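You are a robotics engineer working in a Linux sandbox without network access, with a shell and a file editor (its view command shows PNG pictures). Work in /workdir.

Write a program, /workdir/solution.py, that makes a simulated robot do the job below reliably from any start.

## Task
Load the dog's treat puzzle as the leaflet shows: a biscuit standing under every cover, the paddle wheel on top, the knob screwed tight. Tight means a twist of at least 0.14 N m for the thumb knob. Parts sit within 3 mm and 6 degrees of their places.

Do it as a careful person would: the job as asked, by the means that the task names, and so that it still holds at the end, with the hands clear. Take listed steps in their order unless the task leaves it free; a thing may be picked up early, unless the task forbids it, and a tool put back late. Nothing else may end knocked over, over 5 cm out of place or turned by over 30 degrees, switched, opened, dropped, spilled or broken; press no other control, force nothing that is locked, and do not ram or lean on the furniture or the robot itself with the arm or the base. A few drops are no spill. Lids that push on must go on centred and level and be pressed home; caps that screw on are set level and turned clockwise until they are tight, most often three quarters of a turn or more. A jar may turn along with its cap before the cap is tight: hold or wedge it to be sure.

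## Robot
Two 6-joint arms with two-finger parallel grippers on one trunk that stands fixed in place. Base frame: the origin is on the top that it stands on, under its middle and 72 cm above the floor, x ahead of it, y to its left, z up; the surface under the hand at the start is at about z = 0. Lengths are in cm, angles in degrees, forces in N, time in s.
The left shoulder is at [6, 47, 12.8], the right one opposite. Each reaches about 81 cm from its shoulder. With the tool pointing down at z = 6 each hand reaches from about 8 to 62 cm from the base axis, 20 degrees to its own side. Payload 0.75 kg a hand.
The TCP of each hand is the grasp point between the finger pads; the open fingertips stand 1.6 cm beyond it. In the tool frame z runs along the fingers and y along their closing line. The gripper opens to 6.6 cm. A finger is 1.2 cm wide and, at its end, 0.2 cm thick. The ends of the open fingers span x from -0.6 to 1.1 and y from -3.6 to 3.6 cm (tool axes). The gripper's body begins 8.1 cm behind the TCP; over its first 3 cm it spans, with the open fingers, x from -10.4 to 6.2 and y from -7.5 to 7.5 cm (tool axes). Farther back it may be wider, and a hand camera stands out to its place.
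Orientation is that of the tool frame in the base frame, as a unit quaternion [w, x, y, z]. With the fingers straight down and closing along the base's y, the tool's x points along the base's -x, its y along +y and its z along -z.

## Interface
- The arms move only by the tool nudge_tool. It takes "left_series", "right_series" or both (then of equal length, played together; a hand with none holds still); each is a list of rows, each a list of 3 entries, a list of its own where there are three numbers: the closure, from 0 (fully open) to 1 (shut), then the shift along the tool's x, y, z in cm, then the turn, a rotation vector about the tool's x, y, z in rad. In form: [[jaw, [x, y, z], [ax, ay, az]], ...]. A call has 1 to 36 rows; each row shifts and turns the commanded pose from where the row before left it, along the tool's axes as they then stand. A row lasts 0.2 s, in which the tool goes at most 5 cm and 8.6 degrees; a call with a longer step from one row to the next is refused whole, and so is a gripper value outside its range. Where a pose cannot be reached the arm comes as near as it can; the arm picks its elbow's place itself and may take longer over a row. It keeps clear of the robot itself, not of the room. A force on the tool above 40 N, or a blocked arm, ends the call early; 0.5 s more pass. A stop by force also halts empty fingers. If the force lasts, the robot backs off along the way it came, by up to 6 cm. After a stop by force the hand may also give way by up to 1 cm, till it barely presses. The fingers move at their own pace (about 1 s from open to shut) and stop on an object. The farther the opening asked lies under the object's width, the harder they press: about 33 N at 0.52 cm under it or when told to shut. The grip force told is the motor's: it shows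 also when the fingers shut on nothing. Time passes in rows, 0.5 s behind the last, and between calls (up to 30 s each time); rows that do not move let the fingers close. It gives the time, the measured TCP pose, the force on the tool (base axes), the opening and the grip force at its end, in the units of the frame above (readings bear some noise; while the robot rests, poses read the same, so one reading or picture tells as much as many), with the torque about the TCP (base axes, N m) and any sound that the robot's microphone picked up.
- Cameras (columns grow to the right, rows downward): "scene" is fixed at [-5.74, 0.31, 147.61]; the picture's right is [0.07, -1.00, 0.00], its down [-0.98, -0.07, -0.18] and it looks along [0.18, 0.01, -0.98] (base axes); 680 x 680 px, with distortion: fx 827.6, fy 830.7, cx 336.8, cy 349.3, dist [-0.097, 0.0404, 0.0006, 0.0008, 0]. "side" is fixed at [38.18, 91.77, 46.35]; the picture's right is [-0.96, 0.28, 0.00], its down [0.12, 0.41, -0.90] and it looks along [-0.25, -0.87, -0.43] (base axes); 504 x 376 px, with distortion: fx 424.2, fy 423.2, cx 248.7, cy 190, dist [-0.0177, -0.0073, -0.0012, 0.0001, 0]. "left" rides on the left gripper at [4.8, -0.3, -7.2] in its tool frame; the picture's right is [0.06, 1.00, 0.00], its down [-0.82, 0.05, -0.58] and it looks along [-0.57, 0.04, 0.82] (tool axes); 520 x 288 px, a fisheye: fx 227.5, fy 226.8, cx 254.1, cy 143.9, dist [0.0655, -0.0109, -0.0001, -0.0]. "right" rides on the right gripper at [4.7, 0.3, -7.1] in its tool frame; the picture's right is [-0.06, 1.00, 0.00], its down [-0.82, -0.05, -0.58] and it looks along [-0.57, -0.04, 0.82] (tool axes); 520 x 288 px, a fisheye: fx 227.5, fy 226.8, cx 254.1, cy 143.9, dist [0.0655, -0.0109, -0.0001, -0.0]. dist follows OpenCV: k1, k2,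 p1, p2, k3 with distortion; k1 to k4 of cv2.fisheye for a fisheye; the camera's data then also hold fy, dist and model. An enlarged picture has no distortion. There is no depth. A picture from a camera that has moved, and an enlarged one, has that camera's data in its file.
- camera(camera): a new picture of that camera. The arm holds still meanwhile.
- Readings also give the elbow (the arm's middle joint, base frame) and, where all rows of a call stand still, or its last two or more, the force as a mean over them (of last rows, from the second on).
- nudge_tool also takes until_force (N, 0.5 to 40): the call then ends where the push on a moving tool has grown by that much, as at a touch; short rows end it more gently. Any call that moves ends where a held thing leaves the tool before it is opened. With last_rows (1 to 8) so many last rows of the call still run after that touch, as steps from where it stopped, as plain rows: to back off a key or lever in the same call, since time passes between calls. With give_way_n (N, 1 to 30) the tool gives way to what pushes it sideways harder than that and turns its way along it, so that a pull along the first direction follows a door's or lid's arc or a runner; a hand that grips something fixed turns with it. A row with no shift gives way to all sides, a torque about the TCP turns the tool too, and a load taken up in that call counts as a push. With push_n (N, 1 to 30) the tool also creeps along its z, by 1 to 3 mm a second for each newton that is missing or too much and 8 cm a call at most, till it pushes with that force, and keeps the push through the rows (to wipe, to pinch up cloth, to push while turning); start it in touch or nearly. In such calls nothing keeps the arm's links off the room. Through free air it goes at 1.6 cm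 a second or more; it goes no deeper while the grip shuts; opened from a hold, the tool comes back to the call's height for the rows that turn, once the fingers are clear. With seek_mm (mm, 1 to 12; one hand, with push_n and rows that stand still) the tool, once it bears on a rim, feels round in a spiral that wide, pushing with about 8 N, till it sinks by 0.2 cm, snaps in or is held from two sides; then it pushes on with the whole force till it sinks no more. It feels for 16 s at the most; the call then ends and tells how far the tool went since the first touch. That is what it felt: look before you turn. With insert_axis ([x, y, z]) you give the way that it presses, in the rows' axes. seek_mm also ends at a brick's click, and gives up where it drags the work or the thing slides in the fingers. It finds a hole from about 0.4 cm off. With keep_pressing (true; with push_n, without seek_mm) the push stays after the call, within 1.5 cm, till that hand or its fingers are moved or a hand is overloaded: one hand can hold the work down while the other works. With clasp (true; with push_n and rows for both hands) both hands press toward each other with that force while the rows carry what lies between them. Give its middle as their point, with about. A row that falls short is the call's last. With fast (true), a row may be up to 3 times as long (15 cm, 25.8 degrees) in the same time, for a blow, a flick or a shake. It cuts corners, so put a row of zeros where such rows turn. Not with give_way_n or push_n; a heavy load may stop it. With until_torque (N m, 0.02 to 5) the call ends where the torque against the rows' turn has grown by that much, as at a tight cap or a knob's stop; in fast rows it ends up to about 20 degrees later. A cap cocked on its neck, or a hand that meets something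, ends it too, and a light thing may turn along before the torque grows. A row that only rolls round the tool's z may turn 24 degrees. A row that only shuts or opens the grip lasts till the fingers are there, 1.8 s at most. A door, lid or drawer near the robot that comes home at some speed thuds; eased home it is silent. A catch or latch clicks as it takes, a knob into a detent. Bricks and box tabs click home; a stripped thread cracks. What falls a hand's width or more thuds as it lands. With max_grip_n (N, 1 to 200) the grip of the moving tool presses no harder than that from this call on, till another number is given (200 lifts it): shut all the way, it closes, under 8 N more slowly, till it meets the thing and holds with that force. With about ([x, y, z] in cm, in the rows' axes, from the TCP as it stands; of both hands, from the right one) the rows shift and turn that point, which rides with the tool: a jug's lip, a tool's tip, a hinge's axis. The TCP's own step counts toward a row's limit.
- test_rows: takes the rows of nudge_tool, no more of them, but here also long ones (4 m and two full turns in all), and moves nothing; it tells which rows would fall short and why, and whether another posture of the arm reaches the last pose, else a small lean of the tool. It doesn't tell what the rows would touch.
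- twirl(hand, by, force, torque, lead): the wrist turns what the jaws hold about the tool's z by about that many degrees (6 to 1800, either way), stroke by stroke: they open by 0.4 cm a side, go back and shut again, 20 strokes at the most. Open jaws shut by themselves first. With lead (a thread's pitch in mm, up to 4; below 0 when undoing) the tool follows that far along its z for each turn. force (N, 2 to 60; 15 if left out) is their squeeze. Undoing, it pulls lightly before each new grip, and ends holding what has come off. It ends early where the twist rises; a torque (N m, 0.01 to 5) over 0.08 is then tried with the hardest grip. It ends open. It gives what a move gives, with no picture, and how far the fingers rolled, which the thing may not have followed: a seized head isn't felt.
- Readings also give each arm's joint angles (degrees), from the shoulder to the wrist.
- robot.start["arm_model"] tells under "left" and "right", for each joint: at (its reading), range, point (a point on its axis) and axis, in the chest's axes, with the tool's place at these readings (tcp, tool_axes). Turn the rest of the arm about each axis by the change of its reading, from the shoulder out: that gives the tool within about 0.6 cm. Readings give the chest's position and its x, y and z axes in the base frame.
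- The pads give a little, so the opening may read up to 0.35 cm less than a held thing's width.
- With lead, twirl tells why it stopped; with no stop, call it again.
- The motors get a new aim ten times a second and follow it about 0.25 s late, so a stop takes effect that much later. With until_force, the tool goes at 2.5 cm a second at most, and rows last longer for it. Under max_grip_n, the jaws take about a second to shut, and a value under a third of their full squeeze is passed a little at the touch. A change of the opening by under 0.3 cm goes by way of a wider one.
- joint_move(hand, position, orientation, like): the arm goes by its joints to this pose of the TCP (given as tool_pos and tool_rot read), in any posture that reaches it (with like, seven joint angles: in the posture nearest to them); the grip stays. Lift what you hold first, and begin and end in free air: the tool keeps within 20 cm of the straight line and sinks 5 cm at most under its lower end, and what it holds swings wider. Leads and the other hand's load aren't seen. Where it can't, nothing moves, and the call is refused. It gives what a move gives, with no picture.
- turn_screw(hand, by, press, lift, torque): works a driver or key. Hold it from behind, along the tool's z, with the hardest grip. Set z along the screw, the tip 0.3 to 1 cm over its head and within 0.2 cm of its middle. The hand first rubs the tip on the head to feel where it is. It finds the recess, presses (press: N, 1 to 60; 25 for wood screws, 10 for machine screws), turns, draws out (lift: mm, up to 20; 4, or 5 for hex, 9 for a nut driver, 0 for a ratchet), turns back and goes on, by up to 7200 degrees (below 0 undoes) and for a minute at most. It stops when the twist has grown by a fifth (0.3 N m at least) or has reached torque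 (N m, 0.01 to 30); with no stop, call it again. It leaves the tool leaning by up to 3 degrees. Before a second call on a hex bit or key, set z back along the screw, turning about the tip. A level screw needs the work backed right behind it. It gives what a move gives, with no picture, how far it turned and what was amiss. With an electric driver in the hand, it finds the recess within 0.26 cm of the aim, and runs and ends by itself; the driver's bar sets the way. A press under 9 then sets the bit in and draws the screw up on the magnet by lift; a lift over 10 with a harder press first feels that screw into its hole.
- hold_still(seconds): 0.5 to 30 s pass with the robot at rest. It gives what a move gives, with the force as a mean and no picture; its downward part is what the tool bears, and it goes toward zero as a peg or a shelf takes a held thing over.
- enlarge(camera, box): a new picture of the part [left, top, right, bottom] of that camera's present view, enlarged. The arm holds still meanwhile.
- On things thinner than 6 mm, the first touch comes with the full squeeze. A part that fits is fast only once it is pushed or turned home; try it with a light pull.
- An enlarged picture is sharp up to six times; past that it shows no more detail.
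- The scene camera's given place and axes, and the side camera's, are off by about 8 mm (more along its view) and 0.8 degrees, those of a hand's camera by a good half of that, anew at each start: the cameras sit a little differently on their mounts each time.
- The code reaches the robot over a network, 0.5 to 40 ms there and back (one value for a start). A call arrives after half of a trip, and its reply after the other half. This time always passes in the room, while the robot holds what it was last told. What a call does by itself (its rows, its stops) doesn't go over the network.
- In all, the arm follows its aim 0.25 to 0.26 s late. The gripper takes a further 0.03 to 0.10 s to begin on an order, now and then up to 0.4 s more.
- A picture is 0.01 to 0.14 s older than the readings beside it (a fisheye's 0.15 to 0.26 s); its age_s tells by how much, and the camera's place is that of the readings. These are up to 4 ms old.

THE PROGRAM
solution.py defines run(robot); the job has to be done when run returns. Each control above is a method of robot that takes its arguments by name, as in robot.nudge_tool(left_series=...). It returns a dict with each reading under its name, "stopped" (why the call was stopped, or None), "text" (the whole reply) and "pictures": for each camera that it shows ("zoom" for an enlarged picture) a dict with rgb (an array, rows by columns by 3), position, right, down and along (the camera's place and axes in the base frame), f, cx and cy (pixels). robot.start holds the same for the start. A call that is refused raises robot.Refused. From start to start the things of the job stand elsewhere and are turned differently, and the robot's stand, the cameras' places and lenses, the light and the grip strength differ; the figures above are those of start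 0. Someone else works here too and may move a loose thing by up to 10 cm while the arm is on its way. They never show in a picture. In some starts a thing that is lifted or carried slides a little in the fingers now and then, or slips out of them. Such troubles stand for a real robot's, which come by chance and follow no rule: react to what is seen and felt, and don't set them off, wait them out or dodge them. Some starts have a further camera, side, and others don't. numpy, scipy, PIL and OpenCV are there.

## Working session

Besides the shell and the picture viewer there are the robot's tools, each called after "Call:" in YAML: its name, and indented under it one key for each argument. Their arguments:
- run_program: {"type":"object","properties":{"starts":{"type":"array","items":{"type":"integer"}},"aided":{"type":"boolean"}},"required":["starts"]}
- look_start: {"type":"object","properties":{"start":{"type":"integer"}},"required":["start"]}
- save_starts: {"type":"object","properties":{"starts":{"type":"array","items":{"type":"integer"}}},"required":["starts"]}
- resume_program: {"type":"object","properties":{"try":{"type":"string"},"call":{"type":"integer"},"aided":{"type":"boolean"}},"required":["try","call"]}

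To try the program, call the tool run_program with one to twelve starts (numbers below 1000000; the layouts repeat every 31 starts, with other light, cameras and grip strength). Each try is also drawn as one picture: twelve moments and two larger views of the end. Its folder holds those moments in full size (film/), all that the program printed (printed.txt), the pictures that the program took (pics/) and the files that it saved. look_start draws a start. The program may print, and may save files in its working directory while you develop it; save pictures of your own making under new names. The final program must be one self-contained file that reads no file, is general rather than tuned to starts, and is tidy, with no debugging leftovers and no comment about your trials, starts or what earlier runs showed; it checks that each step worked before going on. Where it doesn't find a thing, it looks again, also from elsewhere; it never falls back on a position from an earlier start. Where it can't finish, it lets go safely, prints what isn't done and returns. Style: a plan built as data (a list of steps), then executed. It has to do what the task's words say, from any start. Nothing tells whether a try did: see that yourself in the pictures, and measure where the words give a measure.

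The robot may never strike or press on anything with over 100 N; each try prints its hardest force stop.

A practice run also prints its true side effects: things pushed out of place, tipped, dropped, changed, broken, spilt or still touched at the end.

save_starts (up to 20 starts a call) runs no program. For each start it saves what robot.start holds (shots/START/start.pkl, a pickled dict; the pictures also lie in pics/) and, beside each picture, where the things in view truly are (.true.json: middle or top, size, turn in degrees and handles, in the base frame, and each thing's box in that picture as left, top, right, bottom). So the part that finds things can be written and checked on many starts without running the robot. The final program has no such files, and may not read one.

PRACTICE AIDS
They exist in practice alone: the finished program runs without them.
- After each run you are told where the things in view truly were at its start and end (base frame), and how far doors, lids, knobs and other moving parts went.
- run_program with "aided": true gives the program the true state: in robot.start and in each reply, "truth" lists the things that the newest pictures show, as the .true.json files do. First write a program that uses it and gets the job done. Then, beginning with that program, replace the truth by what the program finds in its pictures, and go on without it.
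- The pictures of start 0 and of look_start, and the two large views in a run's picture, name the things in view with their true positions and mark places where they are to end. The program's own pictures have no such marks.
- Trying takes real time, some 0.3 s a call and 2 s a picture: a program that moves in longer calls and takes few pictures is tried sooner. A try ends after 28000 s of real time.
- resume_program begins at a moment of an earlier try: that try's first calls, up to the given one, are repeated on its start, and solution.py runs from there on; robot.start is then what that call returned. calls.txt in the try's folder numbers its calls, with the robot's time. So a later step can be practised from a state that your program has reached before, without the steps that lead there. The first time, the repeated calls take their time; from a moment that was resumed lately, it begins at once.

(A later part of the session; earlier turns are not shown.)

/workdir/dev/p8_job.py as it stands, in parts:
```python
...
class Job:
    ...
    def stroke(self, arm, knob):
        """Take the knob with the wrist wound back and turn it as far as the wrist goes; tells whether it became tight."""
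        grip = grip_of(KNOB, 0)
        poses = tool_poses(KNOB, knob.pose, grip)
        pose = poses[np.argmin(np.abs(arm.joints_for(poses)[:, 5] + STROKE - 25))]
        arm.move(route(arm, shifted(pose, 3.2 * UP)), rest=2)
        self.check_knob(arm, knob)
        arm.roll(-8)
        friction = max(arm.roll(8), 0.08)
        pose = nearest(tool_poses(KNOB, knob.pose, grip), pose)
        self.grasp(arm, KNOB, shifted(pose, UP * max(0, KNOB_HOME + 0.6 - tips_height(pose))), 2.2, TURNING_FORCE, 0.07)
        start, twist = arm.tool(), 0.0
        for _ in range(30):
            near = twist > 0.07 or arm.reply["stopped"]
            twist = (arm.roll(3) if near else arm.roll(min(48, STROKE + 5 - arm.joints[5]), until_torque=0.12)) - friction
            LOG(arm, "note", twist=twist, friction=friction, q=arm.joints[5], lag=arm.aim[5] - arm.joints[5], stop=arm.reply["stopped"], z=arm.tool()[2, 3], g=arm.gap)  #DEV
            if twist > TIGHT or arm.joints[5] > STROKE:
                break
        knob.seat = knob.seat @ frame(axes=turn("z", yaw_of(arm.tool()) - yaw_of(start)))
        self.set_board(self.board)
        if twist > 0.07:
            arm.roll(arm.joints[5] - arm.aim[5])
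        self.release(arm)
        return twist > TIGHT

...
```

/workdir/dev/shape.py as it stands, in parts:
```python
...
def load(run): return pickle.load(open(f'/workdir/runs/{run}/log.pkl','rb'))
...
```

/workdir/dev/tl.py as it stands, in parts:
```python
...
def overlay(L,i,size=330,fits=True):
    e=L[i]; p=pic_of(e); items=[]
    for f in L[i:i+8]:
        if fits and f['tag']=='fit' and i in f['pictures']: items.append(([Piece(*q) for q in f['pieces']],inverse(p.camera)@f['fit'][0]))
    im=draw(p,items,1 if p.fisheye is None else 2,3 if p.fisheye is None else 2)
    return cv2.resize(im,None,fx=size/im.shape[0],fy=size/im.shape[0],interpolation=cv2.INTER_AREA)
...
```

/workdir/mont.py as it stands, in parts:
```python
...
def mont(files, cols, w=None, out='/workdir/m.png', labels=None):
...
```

Call:
run_program:
  starts: [0,1,9,5]
  aided: true

```text
start 0: the program ran to its end; ended at 964 s after 685 calls; force stops 0; side effects: none; picture: runs/015_start0/film.png
truly, at the start (base frame, cm): treat puzzle board middle [29.5, 2.4, 4.2], turned -176.0 degrees; dog biscuit middle [23.0, 38.6, 0.9], turned -4.0 degrees; round cover middle [43.2, -22.2, 1.8], turned -37.0 degrees; dog biscuit middle [39.9, 39.4, 1.3], turned 117.0 degrees; square cover middle [28.3, -34.9, 1.8], turned -98.0 degrees; dog biscuit middle [10.1, 9.8, 1.3], turned -140.0 degrees; hexagonal cover middle [24.3, -27.6, 1.8], turned 84.0 degrees; dog biscuit middle [8.7, 21.0, 1.3], turned 17.0 degrees; round cover middle [12.1, -22.1, 1.8], turned -132.0 degrees; dog biscuit middle [7.5, 27.9, 1.3], turned 11.0 degrees; square cover middle [10.4, -5.0, 1.8], turned 103.0 degrees; dog biscuit middle [19.8, 22.9, 2.0], turned -90.0 degrees; hexagonal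 cover middle [28.9, -18.5, 1.8], turned -64.0 degrees; spinner hub middle [46.7, 6.6, 2.0], turned 172.0 degrees; paddle wheel middle [40.3, 26.9, 0.8], turned 87.0 degrees; thumb knob middle [44.4, -32.3, 1.0], turned 104.0 degrees
truly, at the end (base frame, cm): treat puzzle board middle [29.5, 2.3, 4.2], turned -176.0 degrees; dog biscuit middle [25.0, 9.5, 3.3], turned -131.0 degrees; round cover middle [37.9, 2.9, 3.8], turned -3.0 degrees; dog biscuit middle [25.8, -5.2, 3.3], turned 106.0 degrees; square cover middle [25.8, -5.2, 3.8], turned 3.0 degrees; dog biscuit middle [34.2, -4.7, 3.3], turned -165.0 degrees; hexagonal cover middle [34.2, -4.8, 3.8], turned 64.0 degrees; dog biscuit middle [21.2, 1.7, 3.3], turned 35.0 degrees; round cover middle [21.2, 1.8, 3.8], turned -115.0 degrees; dog biscuit middle [33.3, 9.9, 3.3], turned 45.0 degrees; square cover middle [33.2, 9.9, 3.8], turned 94.0 degrees; dog biscuit middle [38.0, 2.8, 3.3], turned -87.0 degrees; hexagonal cover middle [24.9, 9.2, 3.8], turned -56.0 degrees; spinner hub middle [29.5, 2.3, 4.0], turned -37.0 degrees; paddle wheel middle [27.8, 1.2, 6.7], turned 123.0 degrees; thumb knob middle [29.5, 2.3, 8.5], turned 158.0 degrees
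Trying again: the fingers did not close on the biscuit
Stopped: the knob does not draw tight. Not done: screw the knob tight; take the hands away

start 1: the program ran to its end; ended at 819 s after 546 calls; force stops 0; side effects: none; picture: runs/015_start1/film.png
truly, at the start (base frame, cm): treat puzzle board middle [33.3, -2.9, 4.2], turned -88.0 degrees; dog biscuit middle [19.6, 15.8, 2.0], turned -135.0 degrees; round cover middle [28.4, -35.2, 1.8], turned -71.0 degrees; dog biscuit middle [11.2, 0.7, 1.3], turned -171.0 degrees; square cover middle [27.7, -25.0, 1.8], turned 76.0 degrees; dog biscuit middle [37.3, 37.3, 1.3], turned -93.0 degrees; hexagonal cover middle [22.3, -45.2, 1.8], turned 156.0 degrees; dog biscuit middle [1.4, 12.1, 1.3], turned 51.0 degrees; round cover middle [14.0, -17.6, 1.8], turned 71.0 degrees; dog biscuit middle [28.8, 38.5, 1.3], turned -103.0 degrees; square cover middle [38.9, -21.1, 1.8], turned -95.0 degrees; dog biscuit middle [14.8, -6.4, 1.3], turned -159.0 degrees; hexagonal cover middle [15.4, -27.9, 1.8], turned -89.0 degrees; spinner hub middle [15.4, -32.1, 2.0], turned 119.0 degrees; paddle wheel middle [42.5, 24.1, 0.8], turned 93.0 degrees; thumb knob middle [39.8, -41.0, 1.0], turned -46.0 degrees
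truly, at the end (base frame, cm): treat puzzle board middle [33.3, -2.9, 4.2], turned -88.0 degrees; dog biscuit middle [26.3, -7.4, 3.3], turned -148.0 degrees; round cover middle [33.5, -11.3, 3.8], turned -54.0 degrees; dog biscuit middle [40.6, -6.9, 3.3], turned 162.0 degrees; square cover middle [40.7, -6.9, 3.8], turned 91.0 degrees; dog biscuit middle [40.4, 1.5, 3.3], turned -135.0 degrees; hexagonal cover middle [26.2, -7.4, 3.8], turned -149.0 degrees; round cover middle [33.1, 5.5, 3.8], turned 60.0 degrees; dog biscuit middle [33.0, 5.4, 3.3], turned -146.0 degrees; square cover middle [25.8, 1.1, 3.8], turned -88.0 degrees; dog biscuit middle [33.6, -11.2, 3.3], turned 173.0 degrees; hexagonal cover middle [40.4, 1.5, 3.8], turned 32.0 degrees; spinner hub middle [33.3, -2.9, 4.0], turned -179.0 degrees; paddle wheel middle [31.2, -3.0, 6.7], turned 92.0 degrees; thumb knob middle [33.3, -2.9, 8.5], turned -49.0 degrees; leaflet middle [58.2, -26.6, 13.3], turned -89.0 degrees
Trying again: the thumb knob is not seen in the hand

start 9: the program ran to its end; ended at 984 s after 677 calls; force stops 0; side effects: none; picture: runs/015_start9/film.png
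truly, at the start (base frame, cm): treat puzzle board middle [31.3, -3.0, 4.2], turned -88.0 degrees; dog biscuit middle [50.0, 0.1, 1.3], turned -5.0 degrees; round cover middle [25.1, -49.3, 1.8], turned 149.0 degrees; dog biscuit middle [34.8, 38.4, 1.3], turned -36.0 degrees; square cover middle [32.9, -28.5, 1.8], turned -20.0 degrees; dog biscuit middle [27.2, 36.9, 1.3], turned 23.0 degrees; hexagonal cover middle [26.6, -41.0, 1.8], turned -25.0 degrees; dog biscuit middle [12.6, 11.7, 1.3], turned 116.0 degrees; round cover middle [34.4, -21.6, 1.8], turned 101.0 degrees; dog biscuit middle [13.8, 21.1, 1.3], turned 147.0 degrees; square cover middle [48.4, -15.4, 1.8], turned -99.0 degrees; dog biscuit middle [23.5, 27.5, 2.0], turned -127.0 degrees; hexagonal cover middle [33.9, -38.8, 1.8], turned -146.0 degrees; spinner hub middle [42.8, -26.3, 2.0], turned -23.0 degrees; paddle wheel middle [41.6, 24.5, 0.8], turned 92.0 degrees; thumb knob middle [21.3, -25.7, 1.0], turned -11.0 degrees
truly, at the end (base frame, cm): treat puzzle board middle [31.4, -2.9, 4.2], turned -88.0 degrees; round cover middle [31.6, -11.3, 3.8], turned 165.0 degrees; square cover middle [38.8, -6.9, 3.8], turned 2.0 degrees; hexagonal cover middle [38.5, 1.6, 3.8], turned -28.0 degrees; dog biscuit middle [38.9, -6.9, 3.3], turned 89.0 degrees; round cover middle [31.1, 5.5, 3.8], turned 118.0 degrees; dog biscuit middle [24.0, 1.1, 3.3], turned 149.0 degrees; square cover middle [23.9, 1.0, 3.8], turned 92.0 degrees; dog biscuit middle [38.6, 1.6, 3.3], turned -123.0 degrees; hexagonal cover middle [24.2, -7.5, 3.8], turned -87.0 degrees; spinner hub middle [31.3, -2.9, 4.0], turned -78.0 degrees; paddle wheel middle [32.4, -1.1, 6.7], turned -28.0 degrees; thumb knob middle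 [31.4, -2.9, 8.5], turned -166.0 degrees; biscuit plate middle [25.4, 22.3, 0.4], turned -89.0 degrees; leaflet middle [62.2, -28.6, 13.3], turned -89.0 degrees; leaflet middle [62.1, 19.8, 13.3], turned 90.0 degrees
Trying again: the biscuit does not sit in its place
Trying again: the right arm's move was cut short (stopped in row 13 (right hand): the held thing left the tool; the commanded pose is now the measured one)

start 5: the program ran to its end; ended at 948 s after 619 calls; force stops 0; side effects: none; picture: runs/015_start5/film.png
truly, at the start (base frame, cm): treat puzzle board middle [33.6, -3.4, 4.2], turned -93.0 degrees; dog biscuit middle [42.5, 34.5, 1.3], turned -73.0 degrees; round cover middle [14.7, -10.9, 1.8], turned -94.0 degrees; dog biscuit middle [16.7, 20.9, 1.0], turned -84.0 degrees; square cover middle [44.0, -42.9, 1.8], turned 112.0 degrees; dog biscuit middle [27.2, 38.3, 1.3], turned 57.0 degrees; hexagonal cover middle [37.7, -22.7, 1.8], turned 177.0 degrees; dog biscuit middle [23.2, 20.0, 2.0], turned 55.0 degrees; round cover middle [29.1, -24.2, 1.8], turned 148.0 degrees; dog biscuit middle [11.7, 24.5, 1.3], turned 179.0 degrees; square cover middle [19.7, -47.4, 1.8], turned 173.0 degrees; dog biscuit middle [28.4, 10.7, 1.0], turned -2.0 degrees; hexagonal cover middle [41.7, -30.8, 1.8], turned -2.0 degrees; spinner hub middle [17.1, -37.4, 2.0], turned 65.0 degrees; paddle wheel middle [42.6, 22.6, 0.8], turned 90.0 degrees; thumb knob middle [11.7, -18.8, 1.0], turned -164.0 degrees
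truly, at the end (base frame, cm): treat puzzle board middle [33.6, -3.4, 4.2], turned -93.0 degrees; dog biscuit middle [33.2, -11.9, 3.3], turned 163.0 degrees; round cover middle [33.9, 4.9, 3.8], turned -63.0 degrees; dog biscuit middle [33.9, 4.9, 3.3], turned -19.0 degrees; square cover middle [40.6, -8.0, 3.8], turned 87.0 degrees; dog biscuit middle [40.7, -7.9, 3.3], turned -142.0 degrees; hexagonal cover middle [41.1, 0.5, 3.8], turned -152.0 degrees; dog biscuit middle [41.1, 0.4, 3.3], turned 66.0 degrees; round cover middle [33.2, -11.8, 3.8], turned 159.0 degrees; dog biscuit middle [26.2, -7.3, 3.3], turned 176.0 degrees; square cover middle [26.5, 1.1, 3.8], turned -93.0 degrees; dog biscuit middle [26.7, 1.0, 3.3], turned -31.0 degrees; hexagonal cover middle [26.2, -7.2, 3.8], turned -93.0 degrees; spinner hub middle [33.6, -3.4, 4.0], turned 168.0 degrees; paddle wheel middle [31.5, -3.4, 6.7], turned 88.0 degrees; thumb knob middle [33.6, -3.4, 8.5], turned 68.0 degrees
Trying again: the thumb knob is no longer where it was
```

```bash
cd /workdir/dev; export OMP_NUM_THREADS=1 OPENBLAS_NUM_THREADS=1; python3 tl.py 015_start0 | cut -c1-190 | grep -v 'note twist' | sed 's/ relay False//' ; python3 tl.py 015_start0 | grep 'note twist' | awk '{printf "%s %s %s %s|", $3,$4,$5,substr($7,1,9)} END{print ""}' | sed 's/twist=//g; s/friction=/f/g; s/stop=None//g' | cut -c1-3000
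```

```text
81 calibrated [29.92  2.27] 3.3 misfit max 0.8 n 12
131 CHOOSE biscuit left cost 0.0 tilt 0 at [20.2 22.8  0.5] lean 0 -> [38.3  2.8]
162 inserted biscuit seen-target [-0.01  0.05  0.08] tilt 0.1 tool-goal [0.04 0.01 0.11] grip [0.47 0.01 3.07] t 98
167 note name=biscuit share=0.95 seen=148 error=[ 0.04 -0.01  0.23  0.03  0.19 -0.09]
168 CHOOSE biscuit left cost 0.0 tilt 0 at [ 8.  27.9 -0.2] lean 0 -> [33.7  9.8]
193 inserted biscuit seen-target [0.02 0.07 0.04] tilt 0.3 tool-goal [0.06 0.02 0.07] grip [0.31 0.02 3.17] t 124
198 note name=biscuit share=0.96 seen=157 error=[ 0.01  0.21  0.37  0.34  0.04 -0.12]
199 CHOOSE biscuit left cost 0.0 tilt 0 at [ 9.2 20.9  0.1] lean 0 -> [21.5  1.8]
222 inserted biscuit seen-target [-0.01  0.06  0.02] tilt 0.6 tool-goal [0.08 0.02 0.06] grip [0.26 0.01 3.09] t 148
227 note name=biscuit share=0.97 seen=159 error=[ 0.06  0.01  0.37 -0.07 -0.17  0.17]
228 CHOOSE biscuit right cost 0.0 tilt -8 at [10.5  9.8 -0.2] lean 0 -> [34.5 -4.7]
254 inserted biscuit seen-target [ 0.04 -0.01  0.13] tilt 0.7 tool-goal [-0.04 -0.05  0.15] grip [ 0.64 -0.02  2.99] t 179
259 note name=biscuit share=0.96 seen=152 error=[-0.05 -0.1   0.32 -0.03 -0.19 -0.06]
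260 CHOOSE biscuit left cost 0.1 tilt -8 at [40.6 39.3 -0.2] lean 0 -> [26.1 -5.3]
286 inserted biscuit seen-target [-0.02  0.02  0.07] tilt 0.2 tool-goal [0.03 0.01 0.15] grip [0.54 0.02 3.11] t 208
291 note name=biscuit share=0.96 seen=152 error=[-0.07  0.11  0.25  0.14 -0.    0.32]
292 CHOOSE biscuit left cost 7.0 tilt 40 at [23.4 37.3  0.7] lean 90 -> [25.3  9.3]
303 TROUBLE the fingers did not close on the biscuit
347 note name=biscuit share=0.8 seen=107 error=[ 0.01 -0.02 -0.07 -0.06  0.05 -0.06]
349 note name=biscuit share=0.76 seen=91 error=[ 0.04  0.11 -0.04  0.01  0.08 -0.12]
351 note name=biscuit share=0.78 seen=107 error=[ 0.    0.   -0.14  0.04 -0.01  0.17]
353 note name=biscuit share=0.75 seen=107 error=[-0.05 -0.   -0.06  0.01 -0.01  0.32]
355 note name=biscuit share=0.83 seen=110 error=[ 0.1  -0.03 -0.05  0.04  0.05 -0.09]
388 CHOOSE biscuit left cost 3.1 tilt 40 at [26.4 45.6  0.9] lean 90 -> [25.3  9.3]
411 inserted biscuit seen-target [0.14 0.15 0.2 ] tilt 0.7 tool-goal [ 0.16 -0.01  0.22] grip [-0.7   0.    2.62] t 314
416 note name=biscuit share=0.97 seen=169 error=[ 0.13 -0.02  0.29  0.16  0.63  0.18]
417 CHOOSE hexagonal cover right cost 0.0 tilt 0 at [ 24.4 -27.6   0.1] lean 0 -> [34.5 -4.8]
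446 inserted hexagonal cover seen-target [-0.05 -0.09  0.1 ] tilt 0.9 tool-goal [-0.1  -0.11  0.07] grip [ 0.49 -0.03  2.8 ] t 348
451 note name=hexagonal cover share=0.97 seen=263 error=[-0.1  -0.12  0.34 -0.1  -0.7  -0.03]
452 CHOOSE square cover left cost 0.0 tilt 0 at [10.7 -5.  -0.2] lean 0 -> [33.7  9.7]
477 inserted square cover seen-target [-0.03 -0.01  0.07] tilt 0.7 tool-goal [ 0.03 -0.04  0.09] grip [0.27 0.01 2.68] t 378
482 note name=square cover share=0.97 seen=274 error=[-0.05  0.03  0.24  0.79 -0.24  0.29]
483 CHOOSE square cover right cost 0.0 tilt 0 at [ 28.5 -35.    0. ] lean 0 -> [26.1 -5.2]
508 inserted square cover seen-target [-0.07  0.2   0.03] tilt 2.2 tool-goal [-0.11  0.02  0.08] grip [-0.02 -0.01  2.93] t 407
513 note name=square cover share=0.8 seen=217 error=[ 0.05 -0.07  0.16 -0.05  0.73  0.06]
514 CHOOSE round cover right cost 0.0 tilt 8 at [ 12.3 -22.2   0. ] lean 0 -> [21.5  1.7]
540 inserted round cover seen-target [0.01 0.02 0.22] tilt 0.3 tool-goal [-0.   -0.03  0.24] grip [ 0.1  -0.02  2.92] t 434
545 note name=round cover share=0.98 seen=255 error=[-0.    0.05  0.15  0.22 -0.01 -0.29]
546 CHOOSE hexagonal cover right cost 0.3 tilt -16 at [ 29.2 -18.7  -0.1] lean 0 -> [25.3  9.2]
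572 inserted hexagonal cover seen-target [ 0.03 -0.02  0.04] tilt 0.7 tool-goal [-0.01  0.03  0.04] grip [ 0.79 -0.02  2.89] t 461
577 note name=hexagonal cover share=0.99 seen=268 error=[-0.03 -0.03  0.15  0.12 -1.32 -0.16]
578 CHOOSE round cover right cost 0.4 tilt 16 at [ 43.4 -22.4   0.2] lean 0 -> [38.3  2.6]
604 inserted round cover seen-target [-0.04  0.02  0.13] tilt 0.6 tool-goal [ 0.03 -0.09  0.12] grip [ 0.05 -0.02  2.9 ] t 490
609 note name=round cover share=0.98 seen=165 error=[-0.01  0.08  0.21  0.02  0.09 -0.27]
610 CHOOSE spinner hub left cost 0.7 tilt 16 at [47.2  6.4 -0. ] lean 0 -> [30.   2.2]
634 inserted spinner hub seen-target [-0.04  0.05  0.17] tilt 0.1 tool-goal [-0.    0.05  0.21] grip [-0.22  0.02  3.08] t 528
639 note name=spinner hub share=0.89 seen=415 error=[ 0.03 -0.04  0.17 -0.12  0.06  0.06]
640 CHOOSE paddle wheel left cost 0.4 tilt 16 at [42.8 26.6 -0. ] lean 0 -> [29.9  2.3]
664 inserted paddle wheel seen-target [0.08 0.07 0.19] tilt 0.2 tool-goal [ 0.06 -0.04  0.18] grip [0.08 0.02 2.1 ] t 556
669 note name=paddle wheel share=0.92 seen=453 error=[ 0.04 -0.12  0.27  0.13 -0.18  0.09]
670 CHOOSE thumb knob right cost 4.1 tilt 16 at [ 44.7 -32.6  -0. ] lean 0 -> [ 34.4 -33.6] relay True
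694 CHOOSE thumb knob right cost 0.1 tilt 0 at [ 34.3 -33.5   0. ] lean 0 -> [29.9  2.2]
723 inserted thumb knob seen-target [-0.06 -0.12  0.45] tilt 1.6 tool-goal [-0.06 -0.04  0.42] grip [ 0.3  -0.02  1.93] t 622
729 note name=thumb knob share=0.81 seen=157 error=[-0.03  0.03  0.53  0.08 -0.3  -2.43]
736 note knob=[29.84  2.24  8.38] share=0.85 yaw=120.75 board=3.61
764 note knob=[29.83  2.16  8.27] share=0.91 yaw=-128.11 board=3.51
794 note knob=[29.82  2.18  8.14] share=0.9 yaw=-67.21 board=3.61
827 note knob=[29.78  2.18  7.99] share=0.91 yaw=-8.07 board=3.52
857 note knob=[29.78  2.18  7.85] share=0.88 yaw=53.71 board=3.49
890 note knob=[29.83  2.19  7.67] share=0.9 yaw=113.02 board=3.76
911 note knob=[29.77  2.22  8.01] share=0.89 yaw=104.69 board=3.67
917 note knob=[29.78  2.22  7.7 ] share=0.87 yaw=104.73 board=3.68
942 note knob=[29.81  2.2   7.97] share=0.89 yaw=103.06 board=3.76
948 note knob=[29.79  2.19  7.68] share=0.88 yaw=103.47 board=3.77
971 note knob=[29.86  2.19  7.99] share=0.86 yaw=96.66 board=3.59
977 note knob=[29.8   2.19  7.69] share=0.9 yaw=96.96 board=3.58
996 note knob=[29.88  2.16  7.99] share=0.83 yaw=96.21 board=3.63
1002 note knob=[29.79  2.19  7.69] share=0.91 yaw=97.21 board=3.43
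1023 note knob=[29.85  2.22  7.86] share=0.85 yaw=96.62 board=3.57
1029 note knob=[29.8   2.2   7.69] share=0.88 yaw=97.39 board=3.58
1052 note knob=[29.82  2.23  7.95] share=0.83 yaw=96.42 board=3.57
1058 note knob=[29.8  2.2  7.7] share=0.86 yaw=97.26 board=3.52
1077 note knob=[29.85  2.18  7.91] share=0.81 yaw=96.43 board=3.6
1083 note knob=[29.79  2.21  7.73] share=0.86 yaw=97.33 board=3.41
1108 note knob=[29.82  2.21  7.92] share=0.85 yaw=102.56 board=3.45
1114 note knob=[29.81  2.23  7.61] share=0.87 yaw=102.81 board=3.53
1143 note knob=[29.81  2.29  7.92] share=0.83 yaw=96.71 board=3.54
-0.01 f0.13 q=-45.51 |-0.03 f0.13 q=2.36 |-0.02 f0.13 q=50.75 |-0.0 f0.13 q=98.68 |-0.03 f0.13 q=146.36 |-0.02 f0.13 q=155.3 |0.06 f0.08 q=-96.64 |0.02 f0.08 q=-48.77 |0.04 f0.08 q=-0.73 |0.03 f0.08 q=47.39 |0.01 f0.08 q=95.37 |0.05 f0.08 q=143.44 |0.03 f0.08 q=154.99 |0.05 f0.08 q=-97.5 |0.03 f0.08 q=-49.94 |0.06 f0.08 q=-1.59 |0.03 f0.08 q=46.18 |0.01 f0.08 q=94.22 |0.05 f0.08 q=142.16 |0.08 f0.08 q=155.13 |0.06 f0.08 q=-96.89 |0.02 f0.08 q=-48.76 |0.04 f0.08 q=-0.61 |0.04 f0.08 q=47.25 |0.04 f0.08 q=95.15 |0.04 f0.08 q=143.21 |0.03 f0.08 q=154.75 |0.02 f0.08 q=-98.81 |0.07 f0.08 q=-50.86 |0.01 f0.08 q=-2.92 |0.04 f0.08 q=44.99 |0.06 f0.08 q=93.22 |0.05 f0.08 q=141.27 |0.12 f0.08 q=154.6 |-0.43 f0.08 q=-136.8 stop=stop|0.3 f0.08 q=-135.66 |-0.44 f0.08 q=-133.84 stop=stop|0.25 f0.08 q=-132.74 |-0.43 f0.1 q=-114.61 stop=stop|0.47 f0.1 q=-113.33 |-0.32 f0.08 q=-112.94 stop=stop|0.49 f0.08 q=-111.65 |-0.41 f0.08 q=-113.62 stop=stop|0.51 f0.08 q=-113.05 |-0.36 f0.1 q=-113.35 stop=stop|0.43 f0.1 q=-112.44 |-0.32 f0.09 q=-113.38 stop=stop|0.4 f0.09 q=-111.96 |-0.48 f0.11 q=-125.84 stop=stop|0.08 f0.11 q=-124.41 |0.25 f0.11 q=-121.93 |-0.44 f0.08 q=-131.81 stop=stop|0.19 f0.08 q=-130.77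 |0.19 f0.08 q=-127.57 |0.06 f0.08 q=-124.33 |-0.2 f0.08 q=-112.51 stop=stop|0.45 f0.08 q=-111.35 |
```

```bash
cd /workdir/dev; export OMP_NUM_THREADS=1 OPENBLAS_NUM_THREADS=1; python3 tl.py 015_start0 292 305 2 | cut -c1-230; for s in 1 9 5; do echo == $s; python3 tl.py 015_start$s | grep -B3 -A1 TROUBLE | cut -c1-190;  python3 tl.py 015_start$s | grep 'note twist' | awk '{printf "%s %s %s|", $3,$4,substr($7,1,9)} END{print ""}' | sed 's/twist=//g; s/friction=/f/g; s/stop=None//g' | cut -c1-900; python3 tl.py 015_start$s | grep 'note knob' | awk '{printf "%s %s|", $5,$(NF-1)}'; echo; done; grep -h -i "left the tool\|thud\|click" /workdir/runs/015_start*/calls.txt | head
```

```text
292 CHOOSE biscuit left cost 7.0 tilt 40 at [23.4 37.3  0.7] lean 90 -> [25.3  9.3] relay False
293   play left tool [23.59 36.85  5.71] q [ -56.4    9.   130.    28.3   86.1 -158.2] lag [ 0.3  0.5  0.8  0.2 -0.2 -0. ] F [0.3, -1.8, 3.6] gap 6.59   t 218
294   look left tool [23.59 36.85  5.71] gap 6.59
295   fit tan pics [294] seen 152 share 0.92 pos [23.38 37.07  0.95] moved [-0.02 -0.22  0.28] dyaw -3.0 tilt 90.2
296   play left tool [23.14 37.19  4.58] q [ -56.9   10.1  131.7   28.4   83.7 -158.6] lag [0.3 0.5 0.7 0.  0.1 0. ] F [-0.2, 0.0, 2.8] gap 3.42   t 221
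297   settle [-0.25  0.01 -0.12]
298   play left tool [23.35 37.09  4.8 ] q [ -56.9   10.2  131.1   28.7   84.4 -158.2] lag [ 0.2  0.8  0.9  0.3 -0.1 -0.3] F [0.6, -1.9, 3.3] gap 3.3   t 222
299   settle [-0.04 -0.09  0.11]
300   play left tool [23.33 37.12  2.63] q [ -56.8   14.   131.8   29.    80.5 -160.4] lag [ 0.2  0.9  0.8  0.3 -0.1 -0.3] F [0.6, -1.9, 3.6] gap 3.3   t 224
301   play left tool [23.31 37.08  2.01] q [ -56.9   15.1  131.8   29.    79.4 -161. ] lag [ 0.2  0.7  0.8  0.4 -0.  -0.2] F [0.7, -1.7, 3.2] gap 3.3   t 225
302   play left tool [23.34 37.19  1.91] q [ -56.8   15.4  131.9   29.3   79.3 -161.2] lag [0.2 0.4 0.7 0.1 0.1 0. ] F [-0.3, -2.4, 1.4] gap 0.08  {'max_grip_n': 15} t 227
303 TROUBLE the fingers did not close on the biscuit
304   play left tool [23.33 37.2   1.9 ] q [ -56.8   15.5  131.9   29.2   79.4 -161.2] lag [0.2 0.4 0.8 0.2 0.  0. ] F [0.1, -0.7, 0.6] gap 1.88   t 228
== 1
570 inserted paddle wheel seen-target [-0.01 -0.08  0.27] tilt 0.3 tool-goal [0.04 0.   0.26] grip [-0.08 -0.01  1.95] t 483
575 note name=paddle wheel share=0.89 seen=382 error=[-0.07  0.02  0.29 -0.32 -0.11  0.34]
576 CHOOSE thumb knob right cost 0.1 tilt 0 at [ 39.8 -41.3  -0. ] lean 0 -> [33.4 -3.1] relay False
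593 TROUBLE the thumb knob is not seen in the hand
643 note name=hexagonal cover share=0.98 seen=190 error=[-0.03  0.05  0.02 -0.04 -0.13  0.63]
0.01 f0.1 |0.02 f0.1 |0.04 f0.1 |0.02 f0.1 |0.02 f0.1 |0.0 f0.1 |0.02 f0.09 |0.05 f0.09 |-0.02 f0.09 |0.01 f0.09 |0.02 f0.09 |0.05 f0.09 |0.05 f0.09 |0.01 f0.08 |0.06 f0.08 |0.05 f0.08 |0.06 f0.08 |0.03 f0.08 |0.04 f0.08 |0.0 f0.08 |0.05 f0.09 |0.05 f0.09 |0.04 f0.09 |0.03 f0.09 |0.08 f0.09 |0.05 f0.09 |0.02 f0.09 |0.04 f0.09 |-0.02 f0.09 |0.05 f0.09 |0.04 f0.09 |0.0 f0.09 |0.02 f0.09 |-0.25 f0.09 stop=stop|0.36 f0.09 |-0.39 f0.08 stop=stop|0.19 f0.08 |0.12 f0.08 |0.28 f0.08 |
8.41] yaw=-147.91|8.24] yaw=-67.44|8.11] yaw=-6.58|7.98] yaw=52.84|7.83] yaw=113.01|7.92] yaw=-172.51|7.69] yaw=-172.02|7.81] yaw=-169.87|
== 9
313 CHOOSE biscuit right cost 0.9 tilt 24 at [49.9  0.4  0.1] lean 0 -> [ 31.6 -11.2] relay False
341 inserted biscuit seen-target [-0.11  0.01  0.13] tilt 0.4 tool-goal [-0.18  0.05  0.06] grip [-0.38 -0.    3.03] t 268
346 note name=biscuit share=0.6 seen=90 error=[ 0.06 -0.13  0.52  0.02 -0.12 -0.52]
347 TROUBLE the biscuit does not sit in its place
389 note name=biscuit share=0.84 seen=108 error=[ 0.08 -0.11 -0.1   0.05 -0.01 -0.52]
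--
634 inserted square cover seen-target [-0.04  0.06  0.1 ] tilt 0.2 tool-goal [-0.1   0.03  0.04] grip [-0.52  0.    2.96] t 520
639 note name=square cover share=0.96 seen=184 error=[-0.12 -0.03  0.37  0.15  0.2  -0.08]
640 CHOOSE spinner hub right cost 0.3 tilt 16 at [ 42.9 -26.1  -0.1] lean 0 -> [31.4 -2.7] relay False
650 TROUBLE the right arm's move was cut short (stopped in row 13 (right hand): the held thing left the tool; the commanded pose is now the measured one)
694 note name=hexagonal cover share=0.96 seen=214 error=[-0.12  0.03 -0.   -0.14  0.09 -0.61]
0.09 f0.11 |0.11 f0.11 |0.08 f0.11 |0.1 f0.11 |0.11 f0.11 |0.08 f0.11 |0.05 f0.11 |0.02 f0.11 |0.01 f0.11 |0.03 f0.11 |0.05 f0.11 |0.06 f0.11 |0.05 f0.11 |0.09 f0.11 |0.07 f0.11 |0.04 f0.11 |0.03 f0.11 |0.02 f0.11 |0.04 f0.11 |0.03 f0.11 |0.07 f0.09 |0.08 f0.09 |0.08 f0.09 |0.07 f0.09 |0.05 f0.09 |0.04 f0.09 |0.04 f0.09 |0.07 f0.09 |0.06 f0.09 |0.1 f0.09 |0.04 f0.12 |0.03 f0.12 |0.02 f0.12 |0.05 f0.12 |0.04 f0.12 |0.04 f0.12 |0.0 f0.12 |0.07 f0.11 |0.04 f0.11 |0.03 f0.11 |0.01 f0.11 |0.05 f0.11 |0.01 f0.11 |0.22 f0.11 |0.29 f0.11 |-0.5 f0.13 stop=stop|0.27 f0.13 |-0.48 f0.1 stop=stop|0.26 f0.1 |-0.48 f0.11 stop=stop|0.32 f0.11 |-0.52 f0.13 stop=stop|0.25 f0.13 |
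8.4 yaw=-87.33|8.33] yaw=1.67|8.18] yaw=59.91|7.97] yaw=119.19|7.89] yaw=-178.85|7.96] yaw=-103.18|7.72] yaw=-103.6|7.91] yaw=-112.72|7.41] yaw=-111.56|7.85] yaw=-106.3|7.7 yaw=-105.48|7.97] yaw=-112.9|7.67] yaw=-111.62|7.69] yaw=-107.22|
== 5
658 inserted paddle wheel seen-target [ 0.07 -0.04  0.33] tilt 0.0 tool-goal [0.04 0.01 0.31] grip [-0.13 -0.    2.14] t 593
663 note name=paddle wheel share=0.91 seen=413 error=[-0.04 -0.11  0.32  0.14  0.18  0.23]
664 CHOOSE thumb knob right cost 0.0 tilt 0 at [ 11.9 -19.    0. ] lean 0 -> [33.8 -3.9] relay False
669 TROUBLE the thumb knob is no longer where it was
711 note name=hexagonal cover share=0.94 seen=187 error=[ 0.04 -0.1  -0.08 -0.22  0.22  0.74]
0.05 f0.08 |0.05 f0.08 |0.03 f0.08 |0.04 f0.08 |0.05 f0.08 |0.05 f0.08 |0.03 f0.09 |0.01 f0.09 |0.07 f0.09 |0.02 f0.09 |-0.0 f0.09 |0.06 f0.09 |0.02 f0.09 |0.03 f0.08 |0.05 f0.08 |0.05 f0.08 |0.07 f0.08 |0.02 f0.08 |-0.0 f0.08 |0.01 f0.08 |-0.07 f0.16 |-0.01 f0.16 |-0.03 f0.16 |-0.01 f0.16 |-0.05 f0.16 |-0.04 f0.16 |-0.05 f0.16 |0.05 f0.09 |0.05 f0.09 |0.06 f0.09 |0.03 f0.09 |0.04 f0.09 |0.29 f0.09 |-0.44 f0.13 stop=stop|0.18 f0.13 |0.04 f0.13 |-0.35 f0.13 stop=stop|0.5 f0.13 |-0.42 f0.08 stop=stop|0.12 f0.08 |0.29 f0.08 |-0.36 f0.08 stop=stop|0.28 f0.08 |
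8.4 yaw=-94.99|8.26] yaw=-9.91|8.14] yaw=51.17|7.95] yaw=111.76|7.84] yaw=170.47|7.93] yaw=-115.8|7.48] yaw=-115.37|7.99] yaw=-119.51|7.72] yaw=-119.16|7.97] yaw=-114.79|7.69] yaw=-113.81|7.79] yaw=-114.44|
```

```bash
cd /workdir/dev; export OMP_NUM_THREADS=1 OPENBLAS_NUM_THREADS=1; python3 tl.py 015_start1 577 602 2 | cut -c1-210; python3 tl.py 015_start1 | grep CHOOSE | tail -2;  python3 tl.py 015_start9 645 653 2 | cut -c1-250; python3 tl.py 015_start9 | grep CHOOSE | tail -4
```

```text
577   play left tool [33.72 39.74 26.56] q [-14.7 -14.   98.    0.5  95.  -14.1] lag [ 0.7  1.  -0.  -0.5 -0.   0.1] F [1.4, -0.5, 3.1] gap 5.53   t 492
578   play right tool [ 39.7  -41.2    5.99] q [  8.5   4.6 117.8   3.4  56.1  83.2] lag [ 0.4  1.3 -0.6 -1.1  0.4  1.2] F [1.3, 0.2, 4.3] gap 6.6   t 496
579   look right tool [ 39.7  -41.2    5.99] gap 6.6
580   fit black pics [579] seen 131 share 0.74 pos [ 39.84 -41.3   -0.09] moved [ 0.06 -0.05 -0.04] dyaw -0.9 tilt 0.0
581   play right tool [ 40.3  -41.24   4.7 ] q [  8.1   7.5 116.8   3.8  55.2  83.5] lag [ 0.9  1.2 -0.5 -1.1  0.3  1.2] F [1.2, -1.5, 3.8] gap 4.85   t 498
582   settle [0.46 0.09 0.29]
583   play right tool [ 39.85 -41.34   4.5 ] q [  8.7   7.  118.    2.3  54.5  84.8] lag [ 0.9  1.4 -0.7 -1.   0.5  1.4] F [0.9, -0.5, 3.2] gap 4.85   t 500
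584   settle [ 0.01 -0.04  0.08]
585   play right tool [ 39.91 -41.24   2.63] q [  9.    9.3 119.2   2.2  51.1  85. ] lag [ 0.7  1.2 -0.5 -0.9  0.5  1.2] F [1.7, -1.2, 2.8] gap 4.85   t 501
586   play right tool [ 39.94 -41.25   2.1 ] q [  8.9  10.  119.4   2.2  50.1  85. ] lag [ 0.7  1.2 -0.5 -0.9  0.5  1.2] F [2.0, -1.2, 4.6] gap 4.85   t 502
587   play right tool [ 39.76 -41.23   1.92] q [  8.8  10.2 119.6   2.5  50.1  84.9] lag [ 0.8  1.  -0.6 -1.2  0.5  1.3] F [-0.2, -1.4, 3.1] gap 3.65  {'max_grip_n': 15} t 504
588   play right tool [34.63 -0.96 12.5 ] q [57.7 39.5 49.3  1.7 89.7 -3.7] lag [-0.1  1.4 -1.   0.5  0.7 -0.6] F [1.8, 2.5, 5.1] gap 3.6   t 509
589   look right tool [34.63 -0.96 12.5 ] gap 3.6
590   look right tool [34.63 -0.96 12.5 ] gap 3.6
591   fit black pics [589] seen 59 share 0.44 pos [34.62 -0.99 10.44] moved [-0.06 -0.08 -0.07] dyaw 0.2 tilt 1.5
592   fit black pics [589] seen 61 share 0.46 pos [34.62 -0.96 10.44] moved [-0.05 -0.05 -0.07] dyaw 0.1 tilt 3.9
593 TROUBLE the thumb knob is not seen in the hand
594   play right tool [ 40.71 -36.81   4.71] q [ 15.3   9.4 114.1   3.1  55.3 -75.4] lag [ 0.2  1.3 -0.3 -0.9 -0.2  0.8] F [2.4, -0.1, 3.1] gap 3.6   t 514
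595   look right tool [ 40.71 -36.81   4.71] gap 3.6
596   fit black pics [595] seen 79 share 0.55 pos [ 40.7  -36.82   2.54] moved [ 0.   -0.02 -0.15] dyaw 0.2 tilt 1.4
597   play right tool [ 40.88 -36.85   3.77] q [ 15.9  11.3 113.6   1.5  55.1 -73.4] lag [ 0.7  1.3 -0.4 -0.6  0.2  0.6] F [2.0, -0.8, 3.2] gap 3.6   t 515
598   settle [ 0.08 -0.    0.1 ]
599   play right tool [ 40.79 -36.81   2.04] q [ 16.   13.2 114.7   1.4  52.2 -73.2] lag [ 0.6  1.3 -0.4 -0.6  0.1  0.6] F [0.4, -0.3, 4.7] gap 3.6   t 517
600   play right tool [ 40.79 -36.81   2.04] q [ 16.   13.2 114.8   1.5  52.  -73.3] lag [ 0.6  1.4 -0.5 -0.7  0.2  0.6] F [-0.1, 0.7, 0.2] gap 5.4   t 518
601   play right tool [ 40.05 -37.03   4.37] q [ 16.   10.4 113.5   1.6  58.  -73.2] lag [ 0.6  0.3 -1.7 -0.7  0.5  0.4] F [-1.8, -1.2, -5.4] gap 5.4   t 520
576 CHOOSE thumb knob right cost 0.1 tilt 0 at [ 39.8 -41.3  -0. ] lean 0 -> [33.4 -3.1] relay False
658 CHOOSE thumb knob right cost 0.4 tilt 0 at [ 40.9 -37.   -0.1] lean 0 -> [33.4 -3.1] relay False
645   settle [-0.05  0.11 -0.04]
646   play right tool [ 42.19 -25.36   3.72] q [ 39.6  20.1 102.6 -22.7  56.2 -85.9] lag [ 0.3 -0.2  1.  -0.5 -0.5  0.7] F [1.2, 0.5, 3.0] gap 4.36   t 532
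647   play right tool [ 42.16 -25.43   3.33] q [ 39.5  20.4 103.  -22.9  55.6 -85.7] lag [ 0.3 -0.1  0.9 -0.4 -0.4  0.8] F [0.9, 0.4, 3.4] gap 4.36   t 533
648   play right tool [ 42.18 -25.39   3.26] q [ 39.6  20.4 103.1 -23.   55.3 -85.5] lag [ 0.3 -0.1  0.8 -0.3 -0.2  0.6] F [-1.0, -1.5, 2.8] gap 2.89  {'max_grip_n': 15} t 534
649   play right tool [ 41.07 -14.8   14.42] q [ 45.9  29.   65.3  -9.2  90.7 -35.6] lag [  9.4  26.9 -44.2  15.7  24.7  77.1] F [9.6, 10.2, -0.4] gap 0.01 stopped in row 13 (right hand): the held thing left the tool; the commanded pose is now the me
650 TROUBLE the right arm's move was cut short (stopped in row 13 (right hand): the held thing left the tool; the commanded pose is now the measured one)
651   play right tool [ 41.09 -14.83  14.43] q [ 45.9  29.   65.3  -9.2  90.7 -35.8] lag [ 0.   0.  -0.   0.   0.   0.2] F [5.1, 5.7, -0.3] gap 1.81   t 538
652   play right tool [ 40.94 -14.99  17.62] q [ 45.9  28.8  59.4  -9.2  97.2 -36.4] lag [ 0.1  0.1 -0.8 -0.   0.2  0.2] F [-1.5, -1.5, -4.5] gap 1.81   t 540
640 CHOOSE spinner hub right cost 0.3 tilt 16 at [ 42.9 -26.1  -0.1] lean 0 -> [31.4 -2.7] relay False
714 CHOOSE spinner hub right cost 0.1 tilt -8 at [ 41.1 -20.1  -0.1] lean 0 -> [31.3 -2.7] relay False
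754 CHOOSE paddle wheel left cost 0.5 tilt 16 at [43.7 24.8 -0.1] lean 0 -> [31.3 -2.8] relay False
798 CHOOSE thumb knob right cost 0.0 tilt 0 at [ 21.3 -25.4  -0.1] lean 0 -> [31.3 -2.7] relay False
```

```bash
cd /workdir/dev; export OMP_NUM_THREADS=1 OPENBLAS_NUM_THREADS=1; cat > /tmp/v.py <<'EOF'
from tl import *
ims=[];lab=[]
for run in ('015_start1','015_start0','015_start9'):
    L=load(run); idx=[f['pictures'][0] for f in L if f['tag']=='fit' and f['pieces'][0][1]=='black' and len(f['pictures'])==1 and f['pictures'][0]>200]
    idx=sorted(set(idx)); 
    pick=[idx[k] for k in ((0,1,2,6) if run[-1]=='1' else (3,4,6,-1) if run[-1]=='0' else (1,2,4,-1))]
    for i in pick: ims.append(overlay(L,i,320)); lab.append(f'{run[-1]}:{i}')
    print([round(e['gap'],2) for e in L if e['tag']=='note' and 'twist' in e][::6])
mont(ims,4,labels=lab)
EOF
PYTHONPATH=. python3 /tmp/v.py
```

```text
Traceback (most recent call last):
  File "/tmp/v.py", line 1, in <module>
    from tl import *
  File "/workdir/dev/tl.py", line 2, in <module>
    from shape import *
  File "/workdir/dev/shape.py", line 1, in <module>
    from lab import *
  File "/workdir/dev/lab.py", line 3, in <module>
    for f in sorted(glob.glob('/workdir/dev/p[0-9]_*.py')): exec(compile(open(f).read(),f,'exec'))
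                                                            ~~~~^^^^^^^^^^^^^^^^^^^^^^^^^^^^^^^^^^
  File "/workdir/dev/p1_geom.py", line 4, in <module>
    import cv2
ModuleNotFoundError: No module named 'cv2'
```

View /workdir/m.png

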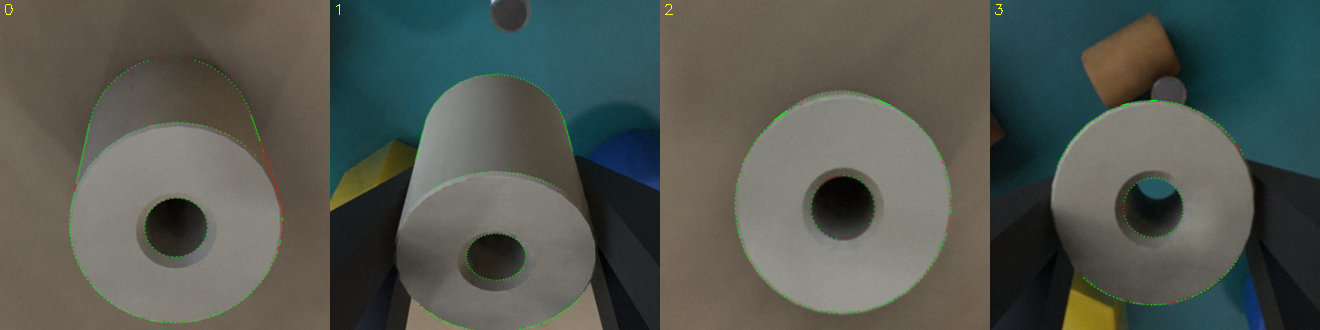

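```bash
cd /workdir/dev; export OMP_NUM_THREADS=1 OPENBLAS_NUM_THREADS=1; cp /tmp/v.py v.py; python3 v.py
```

```text
[3.6, 3.6, 3.6, 3.6, 3.6, 3.58, 3.58]
[3.61, 3.61, 3.61, 3.63, 3.61, 3.63, 3.61, 3.53, 3.57, 3.54]
[3.58, 3.58, 3.6, 3.58, 3.6, 3.58, 3.56, 3.59, 3.52]
```

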